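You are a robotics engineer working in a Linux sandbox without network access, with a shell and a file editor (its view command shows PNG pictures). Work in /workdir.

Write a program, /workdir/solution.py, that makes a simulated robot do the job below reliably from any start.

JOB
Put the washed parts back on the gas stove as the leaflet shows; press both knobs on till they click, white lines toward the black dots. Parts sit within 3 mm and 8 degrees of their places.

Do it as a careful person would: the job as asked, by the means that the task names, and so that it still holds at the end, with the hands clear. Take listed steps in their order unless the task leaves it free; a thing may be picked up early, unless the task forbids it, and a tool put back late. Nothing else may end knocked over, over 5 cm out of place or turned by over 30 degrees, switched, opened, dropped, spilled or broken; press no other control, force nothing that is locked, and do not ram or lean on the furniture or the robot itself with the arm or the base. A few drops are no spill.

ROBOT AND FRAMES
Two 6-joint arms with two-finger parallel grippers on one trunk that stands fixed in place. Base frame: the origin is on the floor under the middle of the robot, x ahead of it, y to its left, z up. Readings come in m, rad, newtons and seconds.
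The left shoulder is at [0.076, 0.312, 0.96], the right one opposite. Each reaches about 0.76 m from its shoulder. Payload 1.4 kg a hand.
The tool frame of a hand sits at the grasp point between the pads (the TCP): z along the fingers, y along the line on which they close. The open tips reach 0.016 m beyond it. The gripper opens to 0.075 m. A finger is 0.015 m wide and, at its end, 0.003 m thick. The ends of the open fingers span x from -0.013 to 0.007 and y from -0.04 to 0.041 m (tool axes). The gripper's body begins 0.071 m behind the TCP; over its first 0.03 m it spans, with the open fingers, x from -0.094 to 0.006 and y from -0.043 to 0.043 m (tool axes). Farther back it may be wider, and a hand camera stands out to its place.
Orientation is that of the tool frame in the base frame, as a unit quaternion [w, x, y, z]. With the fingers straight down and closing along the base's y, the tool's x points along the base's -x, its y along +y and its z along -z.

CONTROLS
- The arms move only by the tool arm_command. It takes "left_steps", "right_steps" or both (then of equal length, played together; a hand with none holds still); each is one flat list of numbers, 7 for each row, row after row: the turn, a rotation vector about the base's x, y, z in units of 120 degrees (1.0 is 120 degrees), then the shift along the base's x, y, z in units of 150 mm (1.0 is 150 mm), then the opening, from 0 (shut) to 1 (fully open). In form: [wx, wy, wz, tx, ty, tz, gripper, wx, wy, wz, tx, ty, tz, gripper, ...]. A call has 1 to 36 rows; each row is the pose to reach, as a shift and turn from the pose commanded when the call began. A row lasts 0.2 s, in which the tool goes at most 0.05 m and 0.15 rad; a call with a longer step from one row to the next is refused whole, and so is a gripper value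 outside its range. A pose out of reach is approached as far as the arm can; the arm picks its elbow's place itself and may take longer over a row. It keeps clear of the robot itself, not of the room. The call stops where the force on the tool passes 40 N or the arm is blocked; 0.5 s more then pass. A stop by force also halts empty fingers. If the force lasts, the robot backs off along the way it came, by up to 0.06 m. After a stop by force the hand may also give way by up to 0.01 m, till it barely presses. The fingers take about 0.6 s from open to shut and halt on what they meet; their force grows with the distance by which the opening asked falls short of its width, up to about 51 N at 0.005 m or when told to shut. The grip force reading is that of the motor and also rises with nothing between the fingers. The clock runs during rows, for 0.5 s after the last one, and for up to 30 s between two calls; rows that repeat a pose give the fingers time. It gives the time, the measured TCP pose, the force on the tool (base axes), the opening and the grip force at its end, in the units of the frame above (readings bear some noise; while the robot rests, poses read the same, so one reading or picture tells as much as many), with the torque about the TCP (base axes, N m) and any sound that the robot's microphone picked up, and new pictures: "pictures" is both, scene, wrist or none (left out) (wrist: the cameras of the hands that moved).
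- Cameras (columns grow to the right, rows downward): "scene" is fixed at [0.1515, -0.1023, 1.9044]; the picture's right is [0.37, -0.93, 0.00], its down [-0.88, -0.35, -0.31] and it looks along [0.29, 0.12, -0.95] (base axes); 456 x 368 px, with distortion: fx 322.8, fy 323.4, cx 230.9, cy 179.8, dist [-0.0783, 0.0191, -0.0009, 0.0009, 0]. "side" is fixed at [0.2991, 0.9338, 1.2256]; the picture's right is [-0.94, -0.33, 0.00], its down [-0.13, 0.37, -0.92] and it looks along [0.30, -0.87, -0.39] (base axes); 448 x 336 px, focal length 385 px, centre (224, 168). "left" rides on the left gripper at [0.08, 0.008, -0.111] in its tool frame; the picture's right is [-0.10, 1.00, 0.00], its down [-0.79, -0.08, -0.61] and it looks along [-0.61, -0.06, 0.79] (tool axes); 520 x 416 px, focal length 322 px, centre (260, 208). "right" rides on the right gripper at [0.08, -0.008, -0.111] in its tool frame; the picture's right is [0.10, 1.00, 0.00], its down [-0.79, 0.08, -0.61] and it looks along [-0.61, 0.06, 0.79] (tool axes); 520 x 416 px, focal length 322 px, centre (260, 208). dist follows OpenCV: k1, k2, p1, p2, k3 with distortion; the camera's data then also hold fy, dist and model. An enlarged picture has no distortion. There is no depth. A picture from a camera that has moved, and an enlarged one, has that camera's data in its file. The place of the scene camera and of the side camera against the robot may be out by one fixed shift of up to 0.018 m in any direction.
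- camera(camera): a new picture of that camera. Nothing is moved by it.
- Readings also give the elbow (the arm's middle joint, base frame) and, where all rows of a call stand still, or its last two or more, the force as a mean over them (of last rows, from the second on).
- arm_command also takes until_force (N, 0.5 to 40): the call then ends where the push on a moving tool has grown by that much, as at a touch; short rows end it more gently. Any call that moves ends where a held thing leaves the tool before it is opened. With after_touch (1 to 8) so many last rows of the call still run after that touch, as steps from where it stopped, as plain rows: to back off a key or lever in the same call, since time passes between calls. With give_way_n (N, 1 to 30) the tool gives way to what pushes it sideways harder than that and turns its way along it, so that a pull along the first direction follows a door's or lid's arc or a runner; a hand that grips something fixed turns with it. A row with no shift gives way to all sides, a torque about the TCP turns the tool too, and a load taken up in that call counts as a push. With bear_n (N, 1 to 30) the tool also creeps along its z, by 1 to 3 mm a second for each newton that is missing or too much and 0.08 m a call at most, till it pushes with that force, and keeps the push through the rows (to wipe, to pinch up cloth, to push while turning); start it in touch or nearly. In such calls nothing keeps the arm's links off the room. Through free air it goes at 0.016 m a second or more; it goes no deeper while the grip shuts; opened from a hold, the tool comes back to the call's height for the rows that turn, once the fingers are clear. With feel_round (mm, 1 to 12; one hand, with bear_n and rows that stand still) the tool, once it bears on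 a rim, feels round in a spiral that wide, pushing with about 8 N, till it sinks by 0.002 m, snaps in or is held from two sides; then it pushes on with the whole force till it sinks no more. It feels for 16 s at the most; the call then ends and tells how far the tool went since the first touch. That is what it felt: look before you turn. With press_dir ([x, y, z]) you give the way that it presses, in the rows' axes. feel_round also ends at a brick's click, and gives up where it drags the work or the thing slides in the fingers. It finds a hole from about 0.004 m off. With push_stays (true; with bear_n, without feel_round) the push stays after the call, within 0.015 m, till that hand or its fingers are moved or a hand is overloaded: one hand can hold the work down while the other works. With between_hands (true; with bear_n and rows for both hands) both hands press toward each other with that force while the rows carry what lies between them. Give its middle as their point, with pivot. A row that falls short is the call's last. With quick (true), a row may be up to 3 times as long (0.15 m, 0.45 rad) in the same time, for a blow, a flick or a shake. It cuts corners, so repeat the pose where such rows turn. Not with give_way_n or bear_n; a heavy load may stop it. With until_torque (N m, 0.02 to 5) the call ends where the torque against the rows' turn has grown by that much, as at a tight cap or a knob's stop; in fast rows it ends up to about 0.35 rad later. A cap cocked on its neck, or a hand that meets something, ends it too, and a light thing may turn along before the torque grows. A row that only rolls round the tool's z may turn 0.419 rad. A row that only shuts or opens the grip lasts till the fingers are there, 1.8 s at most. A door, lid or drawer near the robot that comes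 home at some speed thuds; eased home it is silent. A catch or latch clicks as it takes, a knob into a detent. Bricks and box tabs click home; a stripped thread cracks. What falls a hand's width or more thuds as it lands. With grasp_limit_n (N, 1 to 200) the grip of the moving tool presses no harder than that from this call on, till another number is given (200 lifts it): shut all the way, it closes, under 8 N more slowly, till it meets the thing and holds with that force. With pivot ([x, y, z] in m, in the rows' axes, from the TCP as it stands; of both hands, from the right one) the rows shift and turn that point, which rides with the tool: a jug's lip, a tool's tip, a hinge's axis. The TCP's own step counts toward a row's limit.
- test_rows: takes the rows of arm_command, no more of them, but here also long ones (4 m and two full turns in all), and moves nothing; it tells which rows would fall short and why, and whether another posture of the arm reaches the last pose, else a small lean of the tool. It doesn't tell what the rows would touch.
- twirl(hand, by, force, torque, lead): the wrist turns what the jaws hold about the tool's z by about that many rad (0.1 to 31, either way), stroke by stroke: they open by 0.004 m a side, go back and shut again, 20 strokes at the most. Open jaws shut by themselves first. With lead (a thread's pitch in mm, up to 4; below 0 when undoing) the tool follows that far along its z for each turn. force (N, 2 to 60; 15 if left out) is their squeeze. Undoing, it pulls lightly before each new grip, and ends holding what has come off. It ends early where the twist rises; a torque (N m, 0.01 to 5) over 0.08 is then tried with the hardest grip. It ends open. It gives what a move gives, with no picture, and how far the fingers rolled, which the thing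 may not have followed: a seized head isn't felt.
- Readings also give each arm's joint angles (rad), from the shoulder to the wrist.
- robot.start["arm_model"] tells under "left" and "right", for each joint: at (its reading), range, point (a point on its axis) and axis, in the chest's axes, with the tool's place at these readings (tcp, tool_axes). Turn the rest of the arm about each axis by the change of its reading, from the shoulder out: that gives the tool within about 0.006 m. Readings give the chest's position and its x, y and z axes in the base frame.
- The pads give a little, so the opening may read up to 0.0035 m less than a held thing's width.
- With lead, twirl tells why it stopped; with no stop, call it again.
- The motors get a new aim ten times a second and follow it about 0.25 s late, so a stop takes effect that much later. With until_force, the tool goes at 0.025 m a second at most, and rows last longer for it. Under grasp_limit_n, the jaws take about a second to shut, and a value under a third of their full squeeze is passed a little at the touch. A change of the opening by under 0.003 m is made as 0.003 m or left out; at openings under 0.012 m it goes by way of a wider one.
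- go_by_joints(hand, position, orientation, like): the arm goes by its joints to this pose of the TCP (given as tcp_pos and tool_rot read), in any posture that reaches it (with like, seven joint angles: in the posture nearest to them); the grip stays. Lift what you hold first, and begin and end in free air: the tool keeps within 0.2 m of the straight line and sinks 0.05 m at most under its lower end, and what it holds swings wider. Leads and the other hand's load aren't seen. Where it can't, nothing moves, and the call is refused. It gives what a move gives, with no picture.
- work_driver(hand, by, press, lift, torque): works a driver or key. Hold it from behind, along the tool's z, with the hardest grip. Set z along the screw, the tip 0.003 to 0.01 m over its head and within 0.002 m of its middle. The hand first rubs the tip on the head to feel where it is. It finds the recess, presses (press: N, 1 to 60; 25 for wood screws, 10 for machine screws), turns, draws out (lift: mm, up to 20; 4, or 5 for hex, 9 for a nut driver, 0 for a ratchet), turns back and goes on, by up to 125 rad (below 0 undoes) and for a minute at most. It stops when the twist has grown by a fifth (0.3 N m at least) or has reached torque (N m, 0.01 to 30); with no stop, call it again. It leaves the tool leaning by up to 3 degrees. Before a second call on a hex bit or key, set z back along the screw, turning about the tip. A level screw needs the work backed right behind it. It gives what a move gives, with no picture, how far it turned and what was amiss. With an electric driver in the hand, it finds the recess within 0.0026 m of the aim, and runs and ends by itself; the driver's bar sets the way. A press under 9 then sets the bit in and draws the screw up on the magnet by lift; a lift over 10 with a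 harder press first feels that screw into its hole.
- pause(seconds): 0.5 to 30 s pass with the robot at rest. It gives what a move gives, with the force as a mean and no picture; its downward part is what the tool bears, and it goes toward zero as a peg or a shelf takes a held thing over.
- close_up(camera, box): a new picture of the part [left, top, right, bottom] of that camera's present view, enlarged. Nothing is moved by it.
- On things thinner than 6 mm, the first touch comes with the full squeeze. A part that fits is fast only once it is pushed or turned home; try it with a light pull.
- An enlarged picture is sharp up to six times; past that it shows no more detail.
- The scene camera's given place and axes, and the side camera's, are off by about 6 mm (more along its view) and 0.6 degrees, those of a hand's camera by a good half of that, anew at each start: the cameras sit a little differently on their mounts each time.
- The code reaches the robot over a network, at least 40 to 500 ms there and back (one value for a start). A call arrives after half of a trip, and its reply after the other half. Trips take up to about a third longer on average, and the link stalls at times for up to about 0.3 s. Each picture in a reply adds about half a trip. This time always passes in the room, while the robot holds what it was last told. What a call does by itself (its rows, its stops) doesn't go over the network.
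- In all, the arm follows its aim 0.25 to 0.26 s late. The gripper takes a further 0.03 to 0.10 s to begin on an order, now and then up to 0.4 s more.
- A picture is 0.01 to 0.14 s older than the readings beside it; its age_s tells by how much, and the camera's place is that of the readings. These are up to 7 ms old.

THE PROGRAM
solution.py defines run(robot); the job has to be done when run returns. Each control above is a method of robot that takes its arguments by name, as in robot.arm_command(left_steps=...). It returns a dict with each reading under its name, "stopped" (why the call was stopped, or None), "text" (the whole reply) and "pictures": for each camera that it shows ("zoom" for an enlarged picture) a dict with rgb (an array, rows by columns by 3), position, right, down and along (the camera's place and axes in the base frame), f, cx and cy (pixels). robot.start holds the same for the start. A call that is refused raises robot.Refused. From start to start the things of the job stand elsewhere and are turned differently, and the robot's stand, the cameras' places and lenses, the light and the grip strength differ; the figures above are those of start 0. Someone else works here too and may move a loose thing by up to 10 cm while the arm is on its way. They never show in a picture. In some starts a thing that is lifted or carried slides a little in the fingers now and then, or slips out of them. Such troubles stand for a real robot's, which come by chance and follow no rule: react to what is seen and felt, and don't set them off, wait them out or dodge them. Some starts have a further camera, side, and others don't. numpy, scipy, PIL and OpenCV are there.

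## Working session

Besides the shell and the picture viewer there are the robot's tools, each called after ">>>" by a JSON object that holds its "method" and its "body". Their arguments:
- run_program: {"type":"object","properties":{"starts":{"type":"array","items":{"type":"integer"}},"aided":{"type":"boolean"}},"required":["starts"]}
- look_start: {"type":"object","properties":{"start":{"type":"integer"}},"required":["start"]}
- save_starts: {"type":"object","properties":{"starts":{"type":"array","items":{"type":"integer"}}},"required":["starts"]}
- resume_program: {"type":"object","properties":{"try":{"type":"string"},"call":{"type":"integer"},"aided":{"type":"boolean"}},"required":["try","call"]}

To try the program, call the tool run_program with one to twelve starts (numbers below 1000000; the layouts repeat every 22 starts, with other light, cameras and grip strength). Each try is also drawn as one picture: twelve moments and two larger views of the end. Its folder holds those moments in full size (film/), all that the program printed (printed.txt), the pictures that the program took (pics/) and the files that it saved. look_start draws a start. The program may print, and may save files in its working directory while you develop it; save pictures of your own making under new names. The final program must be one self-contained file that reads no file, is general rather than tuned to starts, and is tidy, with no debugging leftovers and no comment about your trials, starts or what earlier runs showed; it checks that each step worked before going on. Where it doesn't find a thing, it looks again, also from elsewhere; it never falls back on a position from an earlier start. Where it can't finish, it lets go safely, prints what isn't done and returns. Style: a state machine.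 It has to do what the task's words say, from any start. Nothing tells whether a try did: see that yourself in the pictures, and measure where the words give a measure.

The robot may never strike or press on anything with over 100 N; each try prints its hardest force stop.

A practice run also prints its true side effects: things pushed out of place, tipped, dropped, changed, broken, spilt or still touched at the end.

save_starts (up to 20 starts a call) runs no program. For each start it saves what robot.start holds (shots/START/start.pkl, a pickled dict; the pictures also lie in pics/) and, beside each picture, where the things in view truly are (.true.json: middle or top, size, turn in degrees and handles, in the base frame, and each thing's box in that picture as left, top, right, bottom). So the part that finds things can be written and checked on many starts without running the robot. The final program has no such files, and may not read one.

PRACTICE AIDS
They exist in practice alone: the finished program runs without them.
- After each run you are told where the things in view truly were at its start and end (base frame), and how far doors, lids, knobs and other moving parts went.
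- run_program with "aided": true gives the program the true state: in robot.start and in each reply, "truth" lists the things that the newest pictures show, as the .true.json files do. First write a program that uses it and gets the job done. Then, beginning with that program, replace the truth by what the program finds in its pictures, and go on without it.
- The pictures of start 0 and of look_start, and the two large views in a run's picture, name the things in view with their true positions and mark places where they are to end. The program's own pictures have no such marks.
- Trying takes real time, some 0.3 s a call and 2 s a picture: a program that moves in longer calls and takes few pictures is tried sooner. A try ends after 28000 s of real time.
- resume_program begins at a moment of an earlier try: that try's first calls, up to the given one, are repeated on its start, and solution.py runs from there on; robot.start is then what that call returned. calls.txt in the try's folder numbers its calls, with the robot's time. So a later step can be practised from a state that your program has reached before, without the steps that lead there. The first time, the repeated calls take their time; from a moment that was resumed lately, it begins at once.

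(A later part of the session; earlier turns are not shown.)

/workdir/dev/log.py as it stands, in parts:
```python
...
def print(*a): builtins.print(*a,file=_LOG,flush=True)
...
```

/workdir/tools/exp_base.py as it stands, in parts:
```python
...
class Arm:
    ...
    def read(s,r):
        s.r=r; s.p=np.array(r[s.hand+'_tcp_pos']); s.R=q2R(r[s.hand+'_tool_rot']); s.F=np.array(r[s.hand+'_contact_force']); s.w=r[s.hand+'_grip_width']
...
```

```bash
cd /workdir; sed -n '431,830p' runs/016_start27/log.txt | grep -v "^      sink" | grep -v "stove s\|align g" | cut -c1-130 | sed 's/  */ /g' | head -220
```

```text
== gas knob of the right burner right t506
#350 look
 #352 look s0.54 m51 [1.5 1.6 -2.5 4.8 -6.6 -6.2] tilt33
 #352 drop -1.2
#352 plan
#352 approach g3 lean70 w74.2 F[1 -0 2] c5.3 tw0
 #354 approach s0.64 m63 [-0.4 -3.5 0.4 -0.3 0.5 -0.5] tilt33
#354 take
 take [-1.5 -0.5 -3.5 -0.1 0.3 -0. ] lag [ 1.2 -0.1 -0.5] F [13. -4. -2.]
 #362 in hand s0.67 m68 [-0.2 0.5 2.2 3.4 -2.1 -1.0] tilt29
#362 carry g3 lean66 w34.7 F[1 -1 -3] 
 #364 in hand s0.73 m76 [0.7 0.5 0.3 -0.1 -0.1 0.0] tilt0
 seen [ 1.4 1.8 29.1 -0.1 -0.2 0.3] lag [-0.7 -1.3 -2. ] F [-0. 0. 2.]
 #371 in hand s0.79 m83 [0.9 -1.1 -0.0 0.1 1.0 0.8] tilt1
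 seen [ 7.4 -2.8 17.8 -0. -0. 0.9] lag [-0.2 -0.4 -1.4] F [ 2. 2. -1.]
 #375 in hand s0.77 m80 [0.6 0.3 0.6 0.0 -0.2 0.1] tilt0
 seen [ 2.5 -1.5 17. 0.2 0.1 0.1] lag [ 0.6 -1.3 -0.8] F [ 2. 2. -0.]
 #382 in hand s0.78 m81 [0.4 0.1 0.1 -0.0 0.1 -0.2] tilt0
 seen [ 0.3 0. 16.8 0. 0.1 -0. ] lag [ 0.5 0.1 -2.5] F [1. 1. 0.]
#383 insert
 down [ 1.4 1.2 14.2 0.2 -0.5 -0.1] lag [-1.3 -1.1 -5.3] F [-1. -0. 5.]
 down [ 3.8 0.6 13.5 0.4 -1.6 -0.7] lag [ -3.8 -0.4 -10.1] F [-2. -0. 6.]
#385 confirm
 #386 in hand s0.76 m78 [-0.2 0.1 0.0 0.0 -0.1 0.2] tilt2
 #386 gap 14.5 [3.8 0.6 13.9 0.5 -1.7 -0.5]
#386 retry
 #388 in hand s0.76 m79 [-0.4 0.4 -0.2 -0.0 0.2 0.2] tilt2
 seen [-2.4 -2.8 28.5 0.2 -3.9 -0.8] lag [-0.8 -0.2 -3.2] F [ 2. 2. -0.]
 #392 in hand s0.71 m73 [-1.1 0.4 -0.2 -0.4 -1.0 -0.7] tilt1
 seen [-10.9 4.8 16.4 -0.2 -0.7 -0.8] lag [ 0. -0.2 -3.9] F [0. 1. 2.]
 #395 in hand s0.75 m74 [1.2 -1.0 0.2 0.1 0.9 0.3] tilt1
 seen [ 0.2 -1.9 15.4 0.1 0.7 1.4] lag [ 1. 0.3 -3. ] F [-0. 1. -0.]
 #400 in hand s0.75 m74 [0.2 0.3 0.0 0.2 -0.0 0.3] tilt0
 seen [ 1.4 -0.8 15.3 -0.2 0.6 0.1] lag [-1.6 -1.3 -3. ] F [-4. -2. 2.]
#401 insert
 down [ 1.5 -1.1 14. -0.3 -0.9 -0.7] lag [-3.1 -0.1 -7.1] F [-1. 1. 6.]
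 down [ 3.3 -2.1 13.4 -0.6 -2.1 -1.4] lag [ -4.7 1. -11.9] F [-2. -1. 8.]
#403 confirm
 #404 in hand s0.76 m77 [0.0 -0.0 0.1 0.0 -0.0 -0.0] tilt2
 #404 gap 14.7 [3.5 -2.5 14.0 -0.5 -2.1 -1.5]
#404 retry
 #406 in hand s0.74 m78 [-1.8 0.9 -0.8 -0.2 -0.8 -0.7] tilt3
 seen [15.3 -1.9 25.9 -0.7 -4.3 -1.9] lag [-0.6 -1.6 -1.4] F [ 0. 0. -4.]
 #411 in hand s0.73 m75 [0.2 0.0 0.5 -0.1 0.1 -0.1] tilt0
 seen [ 5. -1.1 16.8 0.1 -0.8 0.1] lag [ 0.3 -0. -3.2] F [0. 1. 2.]
 #420 in hand s0.71 m72 [-0.1 -0.1 -0.3 0.0 -0.1 -0.1] tilt0
 seen [ 5. -2.9 16.2 0.2 -0.5 0.1] lag [-1.4 -1.6 -3.8] F [0. 1. 0.]
 #424 in hand s0.71 m73 [0.4 -0.0 -0.1 -0.1 -0.1 0.0] tilt0
 seen [ 2.6 -1.7 16.3 -0.5 -0.4 1. ] lag [-3.3 -1. -4.1] F [ 4. -0. -2.]
#425 insert
 down [ 1.2 -0.4 15.5 0.3 -0.7 -0.4] lag [-5.7 -0.5 -8.6] F [-1. -4. 4.]
 down [ 2. -1.7 14.1 -0.2 -1.5 -1.2] lag [ -6.7 1. -12.4] F [-2. -1. 7.]
#427 confirm
 #428 in hand s0.73 m74 [-0.2 -0.1 0.1 -0.0 0.0 0.1] tilt1
 #428 gap 14.9 [2.0 -2.0 14.5 -0.2 -1.5 -1.2]
#428 retry
 #430 in hand s0.78 m79 [1.5 -0.4 0.4 0.4 1.0 0.8] tilt1
 seen [ 6.9 -0.1 26.3 0.1 -2.9 -0.6] lag [ 0.4 0.2 -0.9] F [ 0. -0. -3.]
 #436 in hand s0.68 m66 [-1.8 0.6 -0.2 -0.4 -0.7 -0.8] tilt1
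 seen [-4.5 0.4 14.9 -0.5 0. -0.5] lag [ 0.3 -1. -2.7] F [-1. 0. 2.]
 #445 in hand s0.73 m75 [0.2 -0.0 -0.1 0.0 0.0 -0.1] tilt1
 seen [-3.1 -1.2 13.2 -0.6 1. 0. ] lag [19.9 7.1 14.6] F [-10. 4. 1.]
 #454 in hand s0.71 m73 [0.0 0.1 -0.0 0.1 0.0 0.1] tilt1
 seen [-2.2 -1.3 13.4 -0.8 1. 0.3] lag [36.9 14.4 34.5] F [-22. 2. 2.]
#455 insert
 down [ 1.9 -1.1 12.6 -0.8 -0.7 -0.6] lag [34.1 15.6 30.1] F [-24. 2. 6.]
 down [ 4.1 -1.5 11.9 -0.7 -1.8 -1.1] lag [31.7 16.1 25.5] F [-24. 3. 7.]
#457 confirm
 #458 in hand s0.74 m69 [1.0 -0.7 0.4 -1.8 -1.9 0.1] tilt4
 #458 gap 14.1 [5.3 -2.5 12.7 -2.5 -3.7 -1.0]
#458 retry
 #460 in hand s0.71 m65 [-1.0 0.6 -0.4 0.3 -0.8 -0.5] tilt5
 seen [ 9.4 -4.3 25.9 -1.6 -6.9 -1.7] lag [-0.1 -1.1 -0.3] F [ 4. 2. -2.]
 #464 in hand s0.69 m61 [-0.8 0.2 -0.0 -0.1 0.5 -0.1] tilt1
 seen [-0.3 1.5 8.4 -0.4 1.2 -0. ] lag [ 0.9 -0.1 -2.7] F [ 0. -1. 2.]
 #469 in hand s0.64 m53 [0.2 -0.5 0.1 0.2 -0.1 0.0] tilt0
 seen [-0.1 -0.7 16.4 0.3 -0.3 0.1] lag [ 1.1 -0.5 0.7] F [ 3. 3. -2.]
#470 insert
 down [-0.7 -0.4 13.8 0.1 0.1 0. ] lag [ 0.9 -0. -1.9] F [-0. -0. 2.]
 down [-0.4 -0.8 8.5 0.1 0.3 -0. ] lag [ 0.5 0.5 -1.7] F [-2. -1. 3.]
 down [-0.3 -0.6 3.4 0. 0.2 -0.1] lag [ 0.4 0.3 -1.7] F [0. 0. 3.]
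 down [ 0. 0.9 -1.3 0. 0.4 -0.1] lag [ 0.1 -1.1 -1.6] F [-2. -1. 2.]
#474 confirm
 #475 in hand s0.68 m61 [0.4 0.2 -0.0 -0.2 -0.3 0.2] tilt0
 #475 gap -1.4 [0.3 1.1 -1.4 -0.1 0.2 0.1]
#475 press
 press [-0.4 0.6 -3.3 -0.1 0.2 0.1] lag [ 0.8 -0.6 -2.6] F [-1. 0. 2.]
 press [ 0.6 1.3 -5. 0.2 -0.3 0.1] lag [-0.2 -1.2 -3.7] F [1. 0. 3.]
 press [ 3. 1.2 -5. 0.3 -0.8 -0.1] lag [-2.7 -1. -6.4] F [-3. -1. 5.]
 press [ 3.7 0.9 -5.5 0.1 -1.4 -0.5] lag [-3.5 -0.7 -8.7] F [-3. 1. 7.]
 press [ 4.1 0.7 -6.1 -0. -2.2 -1. ] lag [ -3.8 -0.5 -10.7] F [-7. 1. 11.]
 press [ 4.5 0.7 -6.6 -0.3 -2.6 -1.1] lag [ -4.2 -0.5 -13. ] F [-16. 1. 16.]
 press [ 4.7 0.7 -7. -0.5 -2.9 -1.5] lag [ -4.4 -0.5 -15.4] F [-17. 2. 19.]
 press [ 5.1 0.2 -7.6 -0.5 -3.6 -1.8] lag [ -4.8 -0. -17.5] F [-19. 5. 23.]
 press [ 5.4 0.1 -8. -0.9 -4.4 -2.4] lag [ -5.1 0.1 -19.8] F [-24. 7. 26.]
 ! 485 ['stopped in row 2 (right hand): the force on the tool passed its limit at 41 N (the readings are from after the stop); th
Trouble with the right arm: stopped in row 2 (right hand): the force on the tool passed its limit at 41 N (the readings are from a
#485 recover
 #487 in hand s0.77 m76 [1.3 -0.8 0.6 0.8 1.9 0.5] tilt2
#487 carry g3 lean65 w34.7 F[0 1 -3] 
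 #489 in hand s0.70 m66 [-1.5 -1.3 -0.3 0.4 -0.4 -0.2] tilt16
 seen [-12.2 3.5 17.9 0.3 1.9 -0.6] lag [1.3 1.6 2.9] F [-4. -2. 0.]
#495 insert
 down [ 1.4 0.5 -0.5 -0.1 -0.2 -0.2] lag [-0.2 0.8 2.2] F [-5. -3. 5.]
#496 release
#499 choose
== gas knob of the right burner right t668
#499 look
 #502 look s0.63 m89 [2.1 0.4 -5.1 5.6 -14.0 -1.9] tilt0
 #502 drop -1.0
#502 plan
#502 approach g0 lean20 w74.9 F[-7 -2 -1] c0.0 tw0
 #504 approach s0.72 m100 [-0.2 0.6 0.3 -0.3 0.1 0.7] tilt0
#504 take
 take [-0.4 -0.3 1. -0.1 0. 0.1] lag [0.9 1.7 3. ] F [-4. -3. 0.]
 #512 in hand s0.71 m67 [-0.2 -1.2 0.5 -1.0 -0.7 -0.5] tilt1
#512 carry g0 lean20 w10.1 F[8 3 -1] 
 #514 in hand s0.76 m76 [1.2 0.3 0.1 0.1 -0.5 -0.3] tilt1
 seen [-6.7 2.5 27.4 -0.2 -0. -0.4] lag [ 1.7 -1.4 -0.7] F [ 6. 2. -1.]
 #520 in hand s0.76 m77 [-0.3 0.0 0.1 0.0 -0.2 -0.0] tilt0
 seen [-1.4 -0.6 16.3 -0. 0.2 -0.2] lag [-1.3 -1.2 -2.3] F [4. 0. 1.]
 #523 in hand s0.75 m75 [-0.2 -0.1 0.0 0.0 0.1 0.0] tilt0
 seen [-0.5 -0.3 17. -0. 0.1 -0.2] lag [-0.8 -1. -2.7] F [-6. -2. 0.]
#524 insert
 down [-1.8 -0.8 12.6 -0. 0.1 0. ] lag [ 0.9 -0.3 -3.8] F [-5. -1. 5.]
 down [-2. -0.8 11.8 -0. 0.1 0. ] lag [ 1.1 -0.3 -8.5] F [ 3. -0. 11.]
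#526 confirm
 #527 in hand s0.75 m74 [0.2 -0.0 -0.1 0.0 0.0 -0.0] tilt0
 #527 gap 11.8 [-1.8 -0.8 11.8 -0.0 0.1 0.0]
#527 retry
 #529 in hand s0.75 m75 [-0.1 0.3 0.1 0.1 0.0 0.0] tilt0
 seen [-1.4 -0.3 24.8 -0.2 -0.4 -0.1] lag [-0.5 -1.1 -0.9] F [ 1. -1. -2.]
 #533 in hand s0.76 m78 [0.1 0.0 0.0 -0.1 0.1 -0.0] tilt0
 seen [-0.4 0.2 17.7 -0. 0.2 0. ] lag [ 1.1 -0.7 -3.2] F [-4. -2. 1.]
#534 insert
 down [ 1.5 -0.2 12.3 0. -0.2 0.1] lag [-0.2 -0.5 -3.2] F [4. 1. 3.]
 down [ 0.9 -0.6 7.4 0. -0.3 0.1] lag [ 0.6 -0.2 -3.8] F [0. 1. 2.]
 down [ 1.3 -0.1 1.4 -0.1 -0.3 0.1] lag [ 0.5 -0.9 -3.2] F [ 2. -0. 1.]
 down [ 1.2 -0.2 0.1 -0.1 -0.3 0.1] lag [ 0.7 -0.8 -4.8] F [2. 0. 6.]
#538 confirm
 #539 in hand s0.64 m51 [0.1 -0.1 -0.2 0.3 0.2 0.1] tilt0
 #539 gap -0.0 [1.4 -0.4 -0.1 0.2 -0.1 0.3]
#539 press
 press [ 2.2 -0.8 -1.1 0.3 -0.1 0.3] lag [-0.1 -0.5 -6.8] F [-6. -1. 9.]
 press [ 1.9 -0.6 -1.8 0.3 -0.3 0.3] lag [ 0.3 -0.7 -9.1] F [ 2. -0. 16.]
 ! 542 ['heard: snap']
 press [ 1.5 -0.9 -2.9 0.2 -0.2 0.3] lag [ 0.7 -0.4 -11. ] F [-7. -2. 15.]
#542 release
#545 check
 #546 placed s0.70 m92 [0.9 -0.3 -1.2 -0.3 -0.1 0.1] tilt0
#546 choose
#546 inspect
 #559 inspect large burner cap of the left burner s0.78 m87 [3.2 0.6 0.2 -0.2 -2.0 -0.4]
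 #559 inspect small burner cap of the right burner s0.75 m60 [6.3 1.5 0.3 -1.5 -1.3 0.0]
 #559 inspect pan support of the left burner s0.69 m583 [2.7 -0.8 -0.0 -0.1 -0.1 1.5]
 #559 inspect pan support of the right burner s0.65 m617 [5.9 0.0 0.4 -0.2 -0.1 1.1]
 #559 inspect gas knob of the left burner s0.51 m39 [2.2 -3.2 0.1 1.1 -0.6 1.7]
 #559 inspect gas knob of the right burner s0.68 m79 [6.5 -3.1 0.2 -3.0 -0.7 1.0]
#559 choose
== small burner cap of the right burner right t739
#559 look
 #562 look s0.69 m38 [3.2 2.9 -0.6 0.3 0.1 -4.2] tilt0
 #562 drop 18.8
#562 plan
#562 approach g0 lean35 w74.9 F[-6 -0 -1] c2.4 tw0
 #564 approach s0.71 m63 [-0.4 -3.0 2.3 -0.5 -0.5 -0.0] tilt1
#564 take
 take [-0.5 -0.7 0.8 0.1 -0.3 0.1] lag [ 0.7 -0.4 -3.5] F [-4. 0. 0.]
 #570 in hand s0.76 m63 [-0.0 -0.5 -1.6 0.4 0.6 0.0] tilt1
#570 carry g0 lean35 w41.6 F[-2 -0 -4] 
 #572 in hand s0.74 m60 [0.1 -0.1 -0.2 -0.2 -0.1 -0.0] tilt0
 seen [-2.2 0.3 21.9 0.2 -0.3 0. ] lag [ 1.1 -0.4 -2.2] F [ 1. -1. 2.]
 #578 in hand s0.71 m55 [-1.7 -0.4 1.1 1.1 0.5 0.0] tilt1
 seen [-2.5 -0.3 9.4 1.2 0.3 0. ] lag [ 0.8 -0.2 1. ] F [11. 2. -0.]
 #582 in hand s0.71 m58 [1.9 0.0 -0.6 -1.5 -1.5 0.0] tilt2
 seen [-0.1 0.5 9.2 -1.1 -1.6 0. ] lag [ 1.5 -0.7 0.2] F [ 6. 1. -1.]
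 #587 in hand s0.67 m53 [-0.1 0.2 -0.2 0.7 0.9 -0.0] tilt1
 seen [-1.4 -0.1 8.9 0.7 0.9 -0. ] lag [-0. -1.6 -1.2] F [-2. 0. -0.]
#588 insert
 down [-0.4 1.6 7. 0.8 0. 0.2] lag [-0.9 -3.2 -4.9] F [ 9. -0. 4.]
 down [ 2.1 1.4 2.3 0.8 -0.7 0.1] lag [-3.2 -2.9 -5.7] F [ 2. -0. 3.]
 down [ 2.6 1.3 0.1 0.8 -0.9 0.3] lag [-3.7 -2.8 -7.3] F [2. 0. 7.]
#591 confirm
 #592 in hand s0.87 m50 [-0.1 1.1 0.2 0.7 0.1 0.0] tilt2
 #592 gap 1.0 [2.8 2.6 0.4 1.5 -0.7 0.3]
#592 release
#595 check
 #596 placed s0.70 m44 [3.9 3.0 0.2 0.4 -0.4 0.0] tilt1
#596 choose
== small burner cap of the right burner right t790
#596 look
 #599 look s0.71 m59 [-6.0 -1.2 0.1 0.1 0.3 -115.6] tilt0
#599 choose
== pan support of the right burner right t794
#599 look
 #602 look s0.62 m501 [-0.4 -0.8 -0.8 0.1 0.0 0.5] tilt0
#602 choose
== gas knob of the right burner right t799
#602 look
 #605 look s0.66 m91 [0.7 -0.2 -0.3 0.1 -0.5 0.3] tilt1
#605 choose
#605 inspect
 #618 inspect large burner cap of the left burner s0.78 m87 [3.2 0.6 0.2 -0.2 -2.0 -0.4]
 #618 inspect small burner cap of the right burner s0.71 m56 [4.6 1.4 0.1 -1.1 -0.5 -0.1]
 #618 inspect pan support of the left burner s0.68 m583 [2.7 -0.8 -0.0 -0.1 -0.1 1.5]
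 #618 inspect pan support of the right burner s0.65 m618 [6.7 -1.4 0.5 -0.2 -0.2 1.3]
 #618 inspect gas knob of the left burner s0.51 m39 [2.2 -3.1 0.1 1.1 -0.6 1.7]
 #618 inspect gas knob of the right burner s0.68 m79 [6.5 -3.1 0.2 -3.0 -0.7 1.0]
#618 finish
#618 report
wall 2605 waited 1841 cpu 304
```

```bash
cd /workdir; sed -n '431,640p' runs/016_start27/log.txt | grep  "stove s" | cut -c1-130 | sed 's/  */ /g' | head -40; awk '/^#435/,/^#455/' runs/016_start27/log.txt | grep sink | cut -c1-130 | sed 's/  */ /g'; awk '/^#43[6-9]/,/^#455/' runs/016_start27/log.txt | grep sink | cut -c1-130 | sed 's/  */ /g'; cat tools/pick.py tools/shots.py
```

```text
 #364 stove s0.39 m82 [-8.2 2.2 -0.5 0.0 0.5 -0.8]
 #372 stove s0.57 m135 [-7.3 1.0 -1.8 0.2 0.7 -0.6]
 #376 stove s0.68 m166 [-3.5 1.4 -0.0 0.0 0.1 -0.6]
 #383 stove s0.64 m143 [0.3 -0.3 0.5 0.0 -0.3 -0.0]
 #388 stove s0.77 m131 [7.9 4.1 -7.6 0.0 2.9 0.7]
 #393 stove s0.60 m87 [23.7 -10.3 0.8 -0.2 -0.0 0.8]
 #396 stove s0.48 m65 [4.7 -6.8 0.7 0.0 -0.1 -3.6]
 #401 stove s0.47 m55 [-0.5 -1.8 2.0 0.1 -0.7 -1.7]
 #406 stove s0.72 m133 [-13.5 -5.5 -4.5 -0.0 1.7 -6.0]
 #412 stove s0.53 m73 [-8.2 1.3 -1.8 -0.1 1.0 -0.7]
 #421 stove s0.56 m98 [-9.2 3.0 -1.0 -0.2 0.5 -1.1]
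 #425 stove s0.72 m159 [-1.1 -4.0 0.2 0.2 0.3 -4.0]
 #430 stove s0.77 m119 [-3.5 -9.3 -6.4 -0.1 3.0 -3.5]
 #437 stove s0.72 m149 [11.0 -6.5 2.9 0.1 -0.6 -1.9]
 #446 stove s0.74 m180 [11.9 -2.3 2.3 0.4 -0.2 1.1]
 #455 stove s0.74 m181 [11.4 -2.6 3.2 0.4 -0.5 1.1]
 #460 stove s0.73 m121 [-10.9 5.4 -7.8 -0.5 2.8 -0.3]
 #465 stove s0.52 m56 [16.9 -11.8 14.3 0.2 -0.7 -1.2]
 #470 stove s0.45 m40 [-2.1 -0.0 2.0 -0.8 1.2 2.6]
 #489 stove s0.49 m139 [8.2 -4.3 -2.9 -0.2 -0.7 0.9]
 sink [-3.1 -0.9 -2.8 -0.9 0.5 -0.5] lag [ 3.4 -0.1 -1.5] F [-5. 4. 3.]
 sink [-3.2 -1.2 -3. -0.7 1. 0.2] lag [6.5 1.1 1.6] F [-2. 5. -1.]
 sink [-3. -1.3 -3.1 -0.6 1. 0.2] lag [9.7 2.4 4.7] F [-8. 3. 2.]
 sink [-2.6 -1.4 -2.7 -0.7 1.1 0.2] lag [12.3 3.7 7.4] F [-8. 6. 2.]
 sink [-2.4 -1.4 -2.5 -0.5 0.9 0. ] lag [14.8 5.1 10. ] F [-9. 6. 2.]
 sink [-2.4 -1.3 -2.3 -0.5 0.9 0. ] lag [17.3 6.3 12.3] F [-13. 2. 0.]
 sink [-2.5 -0.9 -2.3 -0.4 0.8 0.1] lag [19.9 7.1 14.6] F [-10. 4. 1.]
 sink [-2.8 -1.3 -3.4 -0.8 1. 0.2] lag [22.8 8.3 18.1] F [-14. 1. 3.]
 sink [-2.9 -0.9 -2.8 -0.8 1. 0.2] lag [25.8 9.2 20.9] F [-12. 2. -1.]
 sink [-2.5 -1.1 -2.8 -0.5 0.9 0.1] lag [28.4 10.3 23.8] F [-18. -1. 0.]
 sink [-2.5 -0.9 -2.7 -0.5 0.9 -0. ] lag [31. 11.1 26.6] F [-21. -4. -0.]
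 sink [-2.2 -0.7 -2.7 -0.5 0.9 -0. ] lag [33.3 11.8 29.4] F [-22. -3. 1.]
 sink [-1.9 -1.2 -2.6 -0.5 0.9 -0. ] lag [35.4 13. 32.2] F [-19. 4. 2.]
 sink [-1.6 -1.5 -2.3 -0.6 0.6 0.2] lag [36.9 14.4 34.5] F [-22. 2. 2.]
"""usage: pick.py SCALE RUN:lo-hi[:what] ... overlays of several runs in one picture"""
exec(open('/workdir/tools/shots.py').read().split("if __name__")[0])
sc=float(sys.argv[1]); ims=[];labs=[]
for a in sys.argv[2:]:
    run,rng,*w=a.split(':'); lo,hi=(list(map(int,rng.split('-')))*2)[:2]
    for s in shots(run):
        if lo<=s['n']<=hi and (s['what']!='stove' if not w else s['what'].startswith(w[0])):
            v=shotview(s); items=[(KINDS[s['kind']].shape,s['pose'])] if s['pose'] is not None and s['kind'] else [(STOVE,s['stove'])]
            ims.append(draw(v,items,sc,1.4)); labs.append(f"{run.split('start')[1]} #{s['n']} {s['what']}")
mont(ims,min(len(ims),int(1900/(520*sc))),labels=labs)
exec(open('/workdir/tools/dev.py').read())
def shotview(s):
    v=View.__new__(View); v.rgb=cv2.imdecode(s['jpg'],1); v.focal=s['focal']; v.centre=s['centre']; v.camera=s['camera']; v.reported=s['reported']
    v.size=np.array(v.rgb.shape[1::-1]); v._slopes={}; v._fields={}; v.screens=[(hand_screen(round(s['width'])),s['tool'],1.5*MM)]; return v
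def shots(run): return pickle.load(open(f'/workdir/runs/{run}/log.pkl','rb'))['shots']
if __name__=='__main__':
    ims=[];labs=[]
    run=sys.argv[1]; lo,hi=int(sys.argv[2]),int(sys.argv[3]); sc=float(sys.argv[4]) if len(sys.argv)>4 else 0.6
    for s in shots(run):
        if lo<=s['n']<=hi:
            v=shotview(s); items=[(KINDS[s['kind']].shape,s['pose'])] if s['pose'] is not None and s['kind'] else [(STOVE,s['stove'])]
            ims.append(draw(v,items,sc,1.3)); labs.append(f"{s['n']} {s['what']}")
    mont(ims,min(len(ims),int(1900/(520*sc))),labels=labs)
```

```bash
cd /workdir; cat src/c_models.py | sed -n 1,215p
```

```text
# ---------------------------------------------------------------- the stove, its parts and the hand
# The stove's frame lies on its top between the burners, with x toward the back.
# A part's frame has the stove's axes when the part is in its place.

TABLE_HEIGHT = 0.74
STOVE_HEIGHT = 69.5 * MM
BOARD_HEIGHT = 12 * MM
PLATE = [(-160, -190, 0), (100, -190, 0), (100, 190, 0), (-160, 190, 0)]
BOARD = [(-165, -105, 0), (165, -105, 0), (165, 105, 0), (-165, 105, 0)]
SOCKET = [(-48, 27, 8), (-8, 27, 8), (-8, 67, 8), (-48, 67, 8)]
BURNER_Y, STEM_X, FOOT = 92, -122, 68


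def stove_shape():
    shape = Shape(3)
    shape.outline(PLATE, 6)
    for y, pin_x in ((BURNER_Y, -42), (-BURNER_Y, -34)):
        for i, j in itertools.product((-1, 1), repeat=2):
            shape.ring(5.25, 0, (i * FOOT, y + j * FOOT))
        shape.ring(57.5, 0, (0, y), 5)
        for radius, z, x, dy in ((12.65, 0, 0, 0), (4.4, 0, -95, 0), (12.5, 0.5, STEM_X, 0),
                                 (3.6, 0, -112.2, 26.2), (2.7, 0, -133.6, 25.3)):
            shape.ring(radius, z, (x, y + dy))
        shape.cylinder(2.5, 0, 24, (pin_x, y), "top", 2)
        shape.cylinder(2.75, 0.5, 15, (STEM_X, y), "top", 2)
    return shape


def board_shape():
    shape = Shape(6)
    for a, b in zip(np.array(BOARD), np.roll(BOARD, -1, 0)):
        shape.line(a + 0.07 * (b - a), b + 0.07 * (a - b))
    shape.outline(SOCKET, 3)
    return shape


def body_shape(radius, bare=False):
    shape = Shape(1.5)
    shape.cylinder(12.3, -20.6, 0.4, rims="bottom")
    shape.disc(radius, 0.4, 9, 0.5)
    shape.cylinder(12.5, 9, 17.1)
    shape.bore(8.67, 9, 17.1)
    shape.ring(11.57, 18)
    shape.ring(8.67, 18)
    if not bare:
        shape.box((-radius - 17.1, -radius + 1.2), (-7.9, 7.9), (0.4, 5))
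        shape.ring(3.85, 5, (-radius - 9.2, 0))
    return shape


def crown_shape(radius):
    shape = Shape(1.5)
    shape.disc(radius, 0.35, 16, 0.47)
    shape.bore(13.1, 0.35, 16)
    for bore, z in ((13.1, 0.35), (13.1, 15.53), (13.57, 16)):
        shape.ring(bore, z)
    return shape


def cap_shape(radius):
    shape = Shape(1.5)
    shape.cylinder(radius - 0.45, 0, 6.5)
    shape.cylinder(11.9, -5.8, 0, rims="bottom")
    return shape


def knob_shape(bare=False):
    shape = Shape(1.2)
    shape.disc(18, 0.4, 9, 0.5)
    for ends in ((-17.43, -5.1), (5.1, 17.43)):
        shape.box(ends, (-5.41, 5.41), (9, 14.95))
    shape.rounded_box((-17.43, 17.43), (-5.41, 5.41), (14.95, 23.82), 1.77)
    if not bare:
        shape.outline([(0.8, -2.35, 24.3), (16.7, -2.35, 24.3), (16.7, 2.35, 24.3), (0.8, 2.35, 24.3)])
    return shape


def support_shape():
    shape = Shape(4)
    for quarter in range(4):
        shape.box((FOOT - 3.7, FOOT + 3.7), (-FOOT - 3.7, FOOT + 3.7), (14.1, 22), quarter, "y")
        shape.box((62.45, 71.45), (-2.66, 2.66), (22, 58), quarter, "z")
        shape.box((34.35, 71.45), (-2.66, 2.66), (48, 58), quarter)
        shape.cylinder(4.67, 1.2, 14.1, about_z(quarter * np.pi / 2)[:2, :2] @ [FOOT, FOOT], "bottom", 2)
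    return shape


@lru_cache(64)
def finger_edges(opening):
    """The edges of both fingers that the hand's camera sees, in the tool frame."""
    corners = np.array([(-9.0, 0.2, 13.9), (-58.2, 3.3, -38.6), (3.8, 1.0, 19.1), (4.2, 3.6, 18.8),
                        (4.1, 4.8, 12.7), (4.2, 8.6, -9.3), (4.4, 26.7, -53.0)])
    shape = Shape()
    for side in (-1, 1):
        placed = (corners + (0, opening / 2, 0)) * (1, side, 1)
        for a, b, step in ((0, 1, 2.4), (0, 2, 2.2), (2, 3, 0.6), (3, 4, 1.0), (4, 5, 1.4), (5, 6, 2.0)):
            shape.line(placed[a], placed[b], step)
    return shape


FINGER_SECTIONS = np.array([  # z, x from and to, thickness
    (16, -8, 7, 3), (6, -14, 7, 5), (-10, -31, 7, 9), (-39, -58, 7, 20), (-71, -88, 7, 30)])


@lru_cache(64)
def hand_screen(opening):
    """The solids of a hand that hide things from its own camera."""
    shape = Shape()
    for side in (-1, 1):
        shape.hull([(x, side * (opening / 2 + y), z + 2)
                    for z, x0, x1, thickness in FINGER_SECTIONS for x in (x0, x1) for y in (0, thickness)])
    shape.hull(list(itertools.product((-94, 6), (-55, 55), (-110, -60))))
    return shape


@lru_cache(64)
def hand_cloud(opening):
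    """Points on the underside of a hand, its camera included, that could touch something."""
    points = []
    for z in (16, 13, 10, 6, 1, -4, -10, -17, -24, -31, -39, -49, -60, -71):
        x0, x1, thickness = (np.interp(-z, -FINGER_SECTIONS[:, 0], FINGER_SECTIONS[:, k]) for k in (1, 2, 3))
        for side in (-1, 1):
            points += [(x, side * (opening / 2 + y), z) for x in np.linspace(x0, x1, 4) for y in (0.5, thickness)]
    points += list(lattice((-94, 6), (-45, 45), (-71, -101), 25))
    points += list(lattice((72, 98), (-20, 20), (-100, -130), 14))
    points += list(lattice((20, 60), (-15, 15), (-112,), 15))
    return np.array(points) * MM


def either_way(*twists):
    return tuple((sign * roll, sign * skew) for roll, skew in twists for sign in (1, -1))


@dataclass(frozen=True)
class Grip:
    """A family of ways to hold a part, in millimetres and degrees."""
    spot: tuple                 # where the fingers go, with x along the hand's heading
    width: float
    opening: float
    headings: tuple = tuple(range(0, 360, 10))
    cost: float = 0.0
    twists: tuple = ()          # rolls and skews of the open hand that the part follows as the jaws shut
    by_tips: bool = True        # the lowest corner of the tips goes to the spot, else the pads' middle
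    from_below: bool = False    # for a part that lies overturned; the spot is overturned with it

    def tool(self, heading, lean, twist=(0, 0)):
        """The tool's pose in the part's frame."""
        R = turn([0, -lean * DEG, 0]) @ np.diag([-1.0, 1.0, -1.0])
        point = np.zeros(3)
        if self.by_tips:
            point = R @ (np.clip(0.17 * lean, -8, 7), 0, 16)
            point[2] = min((R @ (x, 0, 16))[2] for x in (-8, 7))
        side = about_z(heading * DEG) @ turn([np.pi * self.from_below, 0, 0])
        return pose(rotation=side) @ pose(np.array(self.spot) * MM, turn([twist[0] * DEG, 0, twist[1] * DEG])) @ pose(-point * MM, R)


@dataclass(frozen=True, eq=False)
class Kind:
    name: str
    shape: Shape
    core: Shape                 # the shape without what tells its yaw
    radius: float
    period: float               # the turn after which it looks the same; 0 if it is round
    grips: tuple
    seat: tuple                 # its place against its burner's middle
    entry: float                # how far above its place it first touches
    short: float = 0.0          # how far short to aim, so that the yielding wrist slides it forward into its hole

    @cached_property
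    def middle(self):
        return UP * (self.shape.cloud[:, 2].min() + self.shape.cloud[:, 2].max()) / 2


def body_kind(size, radius):
    past_tab = tuple((end + turned) % 360 for end in (0, 180) for turned in range(-40, 41, 10))
    grips = (Grip((0, 0, 10.4), 25, 40, twists=either_way((15, 0))),
             Grip((0, 0, 2), 2 * radius, min(75, 2 * radius + 14), past_tab, 1.0),
             Grip((0, 0, -10), 2 * radius, min(75, 2 * radius + 14), past_tab, from_below=True),
             Grip((0, 0, 4), 24.6, 40, from_below=True))
    return Kind(f"{size} burner body", body_shape(radius), body_shape(radius, True), (radius + 17) * MM, 2 * np.pi,
                grips, (0, 0, 0), 21 * MM)


def crown_kind(size, radius):
    shape = crown_shape(radius)
    grips = (Grip((0, 0, 3), 2 * radius, min(75, 2 * radius + 18)),
             Grip((0, 0, 7), 2 * radius, 2 * radius + 10, cost=0.6, twists=either_way((8, 0))),
             Grip((0, 0, -13), 2 * radius, 2 * radius + 12, from_below=True))
    return Kind(f"{size} burner crown", shape, shape, radius * MM, 0, grips, (0, 0, 9 * MM), 9 * MM)


def cap_kind(size, radius):
    shape = cap_shape(radius)
    grips = (Grip((0, 0, -2.5), 2 * radius - 1, min(75, 2 * radius + 18)),
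             Grip((0, 0, -0.5), 2 * radius - 1, 2 * radius + 10, cost=0.6),
             Grip((0, 0, -6.5), 2 * radius - 1, 2 * radius + 12, from_below=True))
    return Kind(f"{size} burner cap", shape, shape, radius * MM, 0, grips, (0, 0, 25 * MM), 6 * MM, 1.2 * MM)


BODIES = body_kind("large", 33), body_kind("small", 25)
CROWNS = crown_kind("large", 29), crown_kind("small", 21)
CAPS = cap_kind("large", 30), cap_kind("small", 22)
SUPPORT = Kind("pan support", support_shape(), support_shape(), 100 * MM, np.pi / 2,
               (Grip((-64, 0, 51), 6.5, 30, (0, 90, 180, 270), twists=either_way((0, 10), (0, 20), (0, 30)), by_tips=False),),
               (0, 0, -7.8 * MM), 8 * MM)
KNOB = Kind("gas knob", knob_shape(), knob_shape(True), 18 * MM, 2 * np.pi,
            (Grip((0, 0, 10.9), 11.2, 26, (0, 180), twists=either_way((0, 15), (0, 30), (15, 0), (30, 0))),
             Grip((0, 0, 11.5), 35, 48, (90, 270), 0.3, either_way((0, 12), (12, 0))),
             Grip((0, 0, 3), 36, 50, cost=1.2),
             Grip((0, 0, 4.5), 36, 44, cost=2.0),
             Grip((0, 0, -11), 36, 48, from_below=True)),
            (STEM_X * MM, 0, 2 * MM), 13 * MM)
LEAFLET = BODIES, CROWNS, CAPS, (SUPPORT, SUPPORT), (KNOB, KNOB)    # each step: left burner, right burner
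STOVE, BOARD_EDGES = stove_shape(), board_shape()
```

```bash
cd /workdir; rm -f view/m.png; python tools/pick.py 0.9 016_start27:383-393:stove 016_start27:446:stove 016_start27:465-470:stove; cat > /tmp/sv.py <<'E'
import glob,re,numpy as np
R=[]
for d in sorted(glob.glob('/workdir/runs/01[56]_start*')):
    L=open(d+'/log.txt').read().split('\n'); state='';lean=-1;part=''
    for l in L:
        if l.startswith('=='): part=l[3:l.index(' of')]
        m=re.match(r'#\d+ (\w+)',l)
        if m:
            state=m[1]
            q=re.search(r'lean(\d+)',l)
            if q: lean=int(q[1])
        m=re.match(r'  #(\d+) stove s(\S+) m(\d+) \[(.*)\]',l)
        if m and state!='calibrate':
            v=np.array(m[4].split(),float); R.append((d.split('runs/')[1],int(m[1]),part,state,lean,float(m[2]),int(m[3]),np.linalg.norm(v[:3]),np.linalg.norm(v[3:])))
M=np.array([r[6] for r in R]); D=np.array([r[7] for r in R]); S=np.array([r[5] for r in R]); A=np.array([r[8] for r in R])
for lo,hi in ((0,60),(60,100),(100,150),(150,200),(200,300),(300,400),(400,1000)):
    k=(M>=lo)&(M<hi); print(lo,hi,k.sum(),'score<.45:',(S[k]<.45).sum(),'shift pct50/90/99/max',np.percentile(D[k],[50,90,99,100]).round(1),'rot',np.percentile(A[k],[50,90,100]).round(1))
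for r in R:
    if r[7]>6 and not r[0].endswith('27'): print(r)
E
python /tmp/sv.py
```

```text
0 60 10 score<.45: 5 shift pct50/90/99/max [ 4.9 25.4 27.9 28.2] rot [1.5 3.4 7.2]
60 100 44 score<.45: 8 shift pct50/90/99/max [ 1.6  9.4 29.3 29.5] rot [0.5 3.1 7.1]
100 150 142 score<.45: 3 shift pct50/90/99/max [ 1.5  4.5 13.9 15.3] rot [0.3 1.1 6.2]
150 200 305 score<.45: 0 shift pct50/90/99/max [ 1.3  2.5  6.2 12.3] rot [0.2 0.5 4. ]
200 300 410 score<.45: 0 shift pct50/90/99/max [1.3 2.5 3.9 8.9] rot [0.2 0.4 1.3]
300 400 105 score<.45: 0 shift pct50/90/99/max [1.4 2.4 3.1 3.7] rot [0.2 0.4 1.2]
400 1000 84 score<.45: 0 shift pct50/90/99/max [ 1.7  2.8  6.1 15. ] rot [0.2 0.4 1.9]
('015_start0', 331, 'pan support', 'check', 71, 0.6, 145, np.float64(7.128113354878695), np.float64(1.3674794331177345))
('015_start15', 404, 'pan support', 'check', 65, 0.59, 75, np.float64(8.401785524517987), np.float64(7.004998215560088))
('015_start2', 355, 'gas knob', 'align', 40, 0.48, 54, np.float64(6.613622305514581), np.float64(1.746424919657298))
('015_start5', 425, 'gas knob', 'align', 73, 0.68, 98, np.float64(27.667489947590113), np.float64(6.34192399828317))
('015_start5', 431, 'gas knob', 'align', 73, 0.7, 118, np.float64(7.638062581571324), np.float64(6.1473571557214735))
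('015_start5', 437, 'gas knob', 'align', 73, 0.68, 89, np.float64(29.5138950326791), np.float64(7.123903424387504))
('015_start5', 445, 'gas knob', 'align', 72, 0.68, 84, np.float64(28.934408582170814), np.float64(3.5411862419251547))
('015_start5', 447, 'gas knob', 'align', 75, 0.21, 8, np.float64(28.160255680657446), np.float64(7.240165743959181))
('015_start5', 463, 'gas knob', 'look', 75, 0.58, 184, np.float64(8.686195945291587), np.float64(1.5066519173319366))
('015_start5', 473, 'gas knob', 'align', 16, 0.67, 204, np.float64(8.945948803788227), np.float64(1.2328828005937953))
('016_start22', 51, 'large burner body', 'align', 46, 0.73, 517, np.float64(14.983324063771697), np.float64(1.8601075237738276))
('016_start22', 252, 'pan support', 'check', 60, 0.51, 144, np.float64(6.487680633323438), np.float64(1.374772708486752))
('016_start22', 301, 'gas knob', 'align', 35, 0.53, 108, np.float64(12.500399993600206), np.float64(0.41231056256176607))
```

View /workdir/view/m.png

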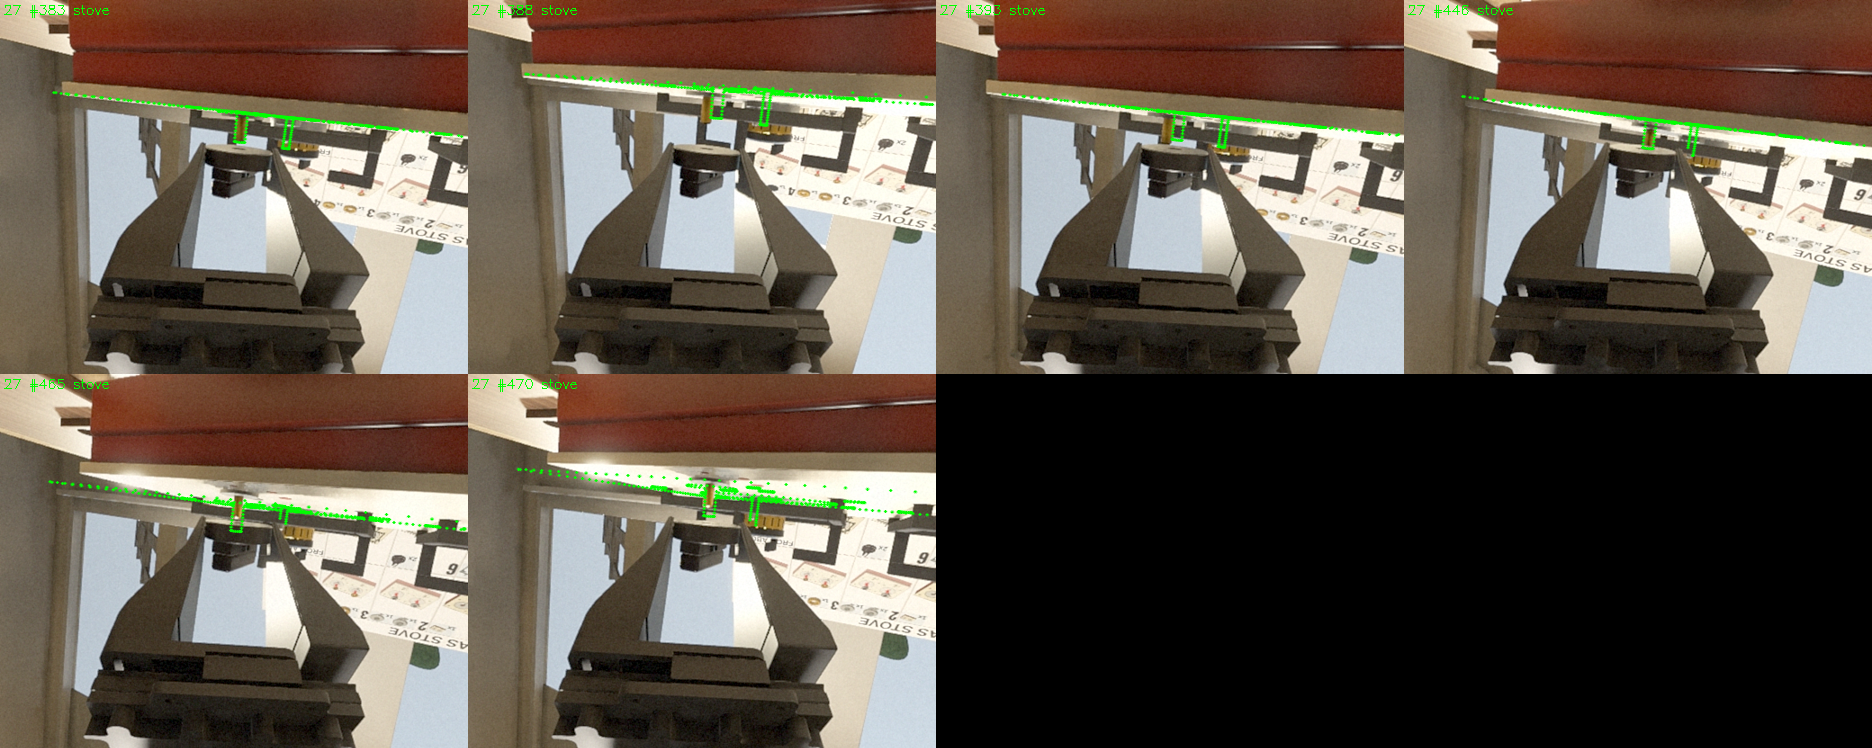

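```bash
cd /workdir; f(){ awk -v a=$2 -v b=$3 '{if(match($0,/#[0-9]+/)){n=substr($0,RSTART+1,RLENGTH-1)+0}} n>=a&&n<=b' runs/$1/log.txt | grep -v "^      sink" | cut -c1-130 | sed 's/  */ /g'; }; f 016_start22 14 66; echo ....; f 016_start22 296 318
```

```text
 #14 stove in scene s0.55 m584
 found large burner body of the left burner s0.64 m172 t2 [-93. 484. -48.]
 found pan support of the left burner s0.69 m692 t5 [108. 412. -64.]
 found gas knob of the left burner s0.54 m57 t19 [-59. 348. -53.]
 found large burner cap of the left burner s0.94 m120 t15 [-165. 301. -50.]
 found small burner crown of the right burner s0.89 m173 t0 [-211. 199. -70.]
 found small burner body of the right burner s0.70 m163 t3 [ -70. -279. -35.]
 found pan support of the right burner s0.71 m634 t3 [ 97. -370. -61.]
 found small burner cap of the right burner s0.90 m84 t19 [ -80. -411. -47.]
 found large burner crown of the left burner s0.86 m208 t1 [-192. -412. -56.]
 found gas knob of the right burner s0.62 m80 t19 [ -86. -478. -64.]
#14 calibrate
 #15 stove s0.70 m595 [-22.6 -5.3 -34.8 -1.7 2.8 -0.1]
 #16 stove s0.72 m438 [1.1 1.6 2.0 0.1 -0.2 -0.1]
 #17 stove s0.71 m512 [0.8 -1.2 0.4 -0.0 -0.4 -0.2]
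 #19 stove s0.77 m692 [-41.7 27.7 -63.1 4.0 7.5 2.4]
 #20 stove s0.29 m-6 [13.0 -4.8 26.2 -3.0 -3.7 -0.8]
 #21 stove s0.11 m-190 [-4.2 1.0 4.7 1.6 -1.8 1.7]
 #22 stove s0.77 m706 [13.9 -8.7 27.9 -1.8 -3.1 -0.0]
 #23 stove s0.75 m664 [11.1 -3.3 18.1 -0.9 -1.5 -0.2]
#23 choose
== large burner body of the left burner left t80
#23 look
 #25 look s0.41 m46 [27.4 -11.2 26.9 72.3 75.9 69.2] tilt97
#25 survey
 found large burner body of the left burner s0.64 m173 t2 [-93. 484. -48.]
 found pan support of the left burner s0.69 m691 t5 [108. 412. -64.]
 found gas knob of the left burner s0.58 m79 t4 [-59. 348. -58.]
 found large burner cap of the left burner s0.94 m120 t19 [-165. 301. -49.]
 found small burner crown of the right burner s0.88 m172 t0 [-211. 199. -70.]
 found small burner body of the right burner s0.70 m163 t3 [ -70. -279. -35.]
 found pan support of the right burner s0.71 m635 t3 [ 97. -370. -61.]
 found small burner cap of the right burner s0.90 m84 t19 [ -80. -411. -47.]
 found large burner crown of the left burner s0.86 m208 t1 [-192. -412. -56.]
 found gas knob of the right burner s0.62 m78 t19 [ -86. -478. -64.]
#38 calibrate
#38 choose
== large burner body of the left burner left t100
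#38 look
 #40 look s0.68 m176 [35.3 -8.9 23.2 -0.6 -5.5 0.5] tilt4
 #40 drop 22.9
#40 plan
#40 approach g0 lean45 w75.1 F[-7 -2 -0] c0.7 tw0
 #42 approach s0.69 m173 [-13.1 -6.4 -8.6 -1.7 0.2 -2.5] tilt4
#42 take
 take [-0. 0.3 0.7 -0.2 -0.1 -0.1] lag [ 1.8 -0.7 0.2] F [-5. -2. 3.]
 #49 in hand s0.72 m146 [-0.9 -0.4 2.0 -0.3 0.4 -0.9] tilt4
#49 carry g0 lean46 w24.1 F[-0 -0 -4] 
#50 align g0 lean46 w24.1 F[-8 3 -1] seat
 #51 in hand s0.76 m155 [0.3 -0.0 -0.3 0.0 0.2 -0.2] tilt1
 #51 stove s0.73 m517 [5.2 -3.9 13.5 -1.2 -1.1 -0.9]
 seen [-7.7 3.5 22.6 1.4 1.5 1.1] lag [ 2.2 -0.7 0.8] F [-8. 3. -1.]
#58 align g0 lean46 w24.1 F[5 -2 1] seat
 #59 in hand s0.75 m157 [0.2 0.1 -0.4 0.1 0.0 -0.1] tilt0
 #60 stove s0.73 m525 [0.2 -0.4 0.6 -0.2 -0.2 -0.1]
 seen [ 0.5 -0.3 23.4 -0.1 -0. 0. ] lag [ 3.2 -0.8 3.4] F [ 5. -2. 1.]
#60 insert
 down [-0.6 -0.2 18.9 -0.1 -0.3 -0.1] lag [ 3.5 -0.9 2.5] F [ 6. -3. 0.]
 down [-0.5 -0.4 15.7 -0.1 -0.3 -0.1] lag [ 3.4 -0.7 0.3] F [-1. 0. 1.]
 down [-0.7 -0.3 10.5 -0.1 -0.2 0. ] lag [ 3.7 -0.7 0.2] F [0. 1. 1.]
 down [-0.6 -0.2 4.6 -0.2 -0.3 0. ] lag [ 3.5 -0.7 0.9] F [ 1. -0. 2.]
 down [-0.3 0.1 -0.3 -0.2 -0.3 0.1] lag [ 3.3 -0.9 0.5] F [-8. 3. 1.]
#65 confirm
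 #66 in hand s0.61 m105 [-0.1 0.0 0.2 0.1 0.1 -0.2] tilt0
 #66 gap 0.1 [-0.2 0.0 -0.1 -0.1 -0.2 -0.1]
#66 release
....
 #298 in hand s0.67 m73 [0.8 -2.0 0.3 -0.3 -0.1 -0.4] tilt2
#298 carry g2 lean35 w34.0 F[12 3 -1] 
#300 align g2 lean35 w34.0 F[6 -6 -0] seat
 #301 in hand s0.70 m75 [0.4 -0.5 0.5 -0.1 -0.1 -0.7] tilt0
 #301 stove s0.53 m108 [6.9 -7.9 6.8 0.2 -0.2 0.3]
 seen [-7.7 6. 18.2 -0.3 0.7 -1.6] lag [1.4 1.8 3.7] F [ 6. -6. -0.]
#305 align g2 lean35 w34.0 F[1 -0 -2] seat
 #306 in hand s0.72 m79 [0.4 -0.0 0.3 0.0 -0.0 -0.2] tilt0
 #307 stove s0.66 m135 [1.3 -1.6 0.4 0.1 0.3 0.1]
 seen [-1.1 2.1 14.3 -0. -0.5 0.1] lag [1.6 0.4 3.2] F [ 1. -0. -2.]
#311 align g2 lean35 w34.0 F[7 -8 -1] seat
 #312 in hand s0.71 m78 [-0.7 -0.2 -0.5 0.2 0.0 0.2] tilt0
 #313 stove s0.67 m132 [0.2 -0.7 0.5 -0.0 0.2 0.1]
 seen [-1. 0.4 14.6 0.1 -0.2 0. ] lag [ 0.4 -0.7 2.2] F [ 7. -8. -1.]
#313 insert
 down [-0.1 -0.4 12.3 0.1 -0.5 0.1] lag [ 0.5 -0.7 -0.9] F [ 4. -4. 2.]
 down [ 0.2 -0.2 7. 0.1 -0.4 -0. ] lag [ 0.3 -0.9 -0.9] F [-1. 0. 1.]
 down [ 0.7 -0.5 2. 0.2 -0.4 0.1] lag [-0.1 -0.7 -1.3] F [1. 0. 1.]
 down [ 0.4 -0.2 -0. 0.2 -0.4 0.1] lag [ 0.1 -1. -2.7] F [ 3. -3. 7.]
#317 confirm
 #318 in hand s0.71 m77 [0.9 0.7 0.5 0.3 -0.4 0.1] tilt1
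 #318 gap 0.8 [1.5 0.6 0.5 0.5 -0.8 0.2]
#318 press
 press [ 1.6 1.1 -0.4 0.8 -1.2 0.2] lag [-0.3 -1.7 -4.9] F [-5. 3. 8.]
 press [ 1.7 1.5 -0.9 0.9 -1.3 0.2] lag [-0.4 -2.1 -7.4] F [-0. -1. 11.]
 ! 321 ['heard: snap']
 press [ 1.4 1.8 -2.4 1.3 -1.4 0.2] lag [-0.1 -2.4 -9. ] F [ 0. -4. 14.]
```

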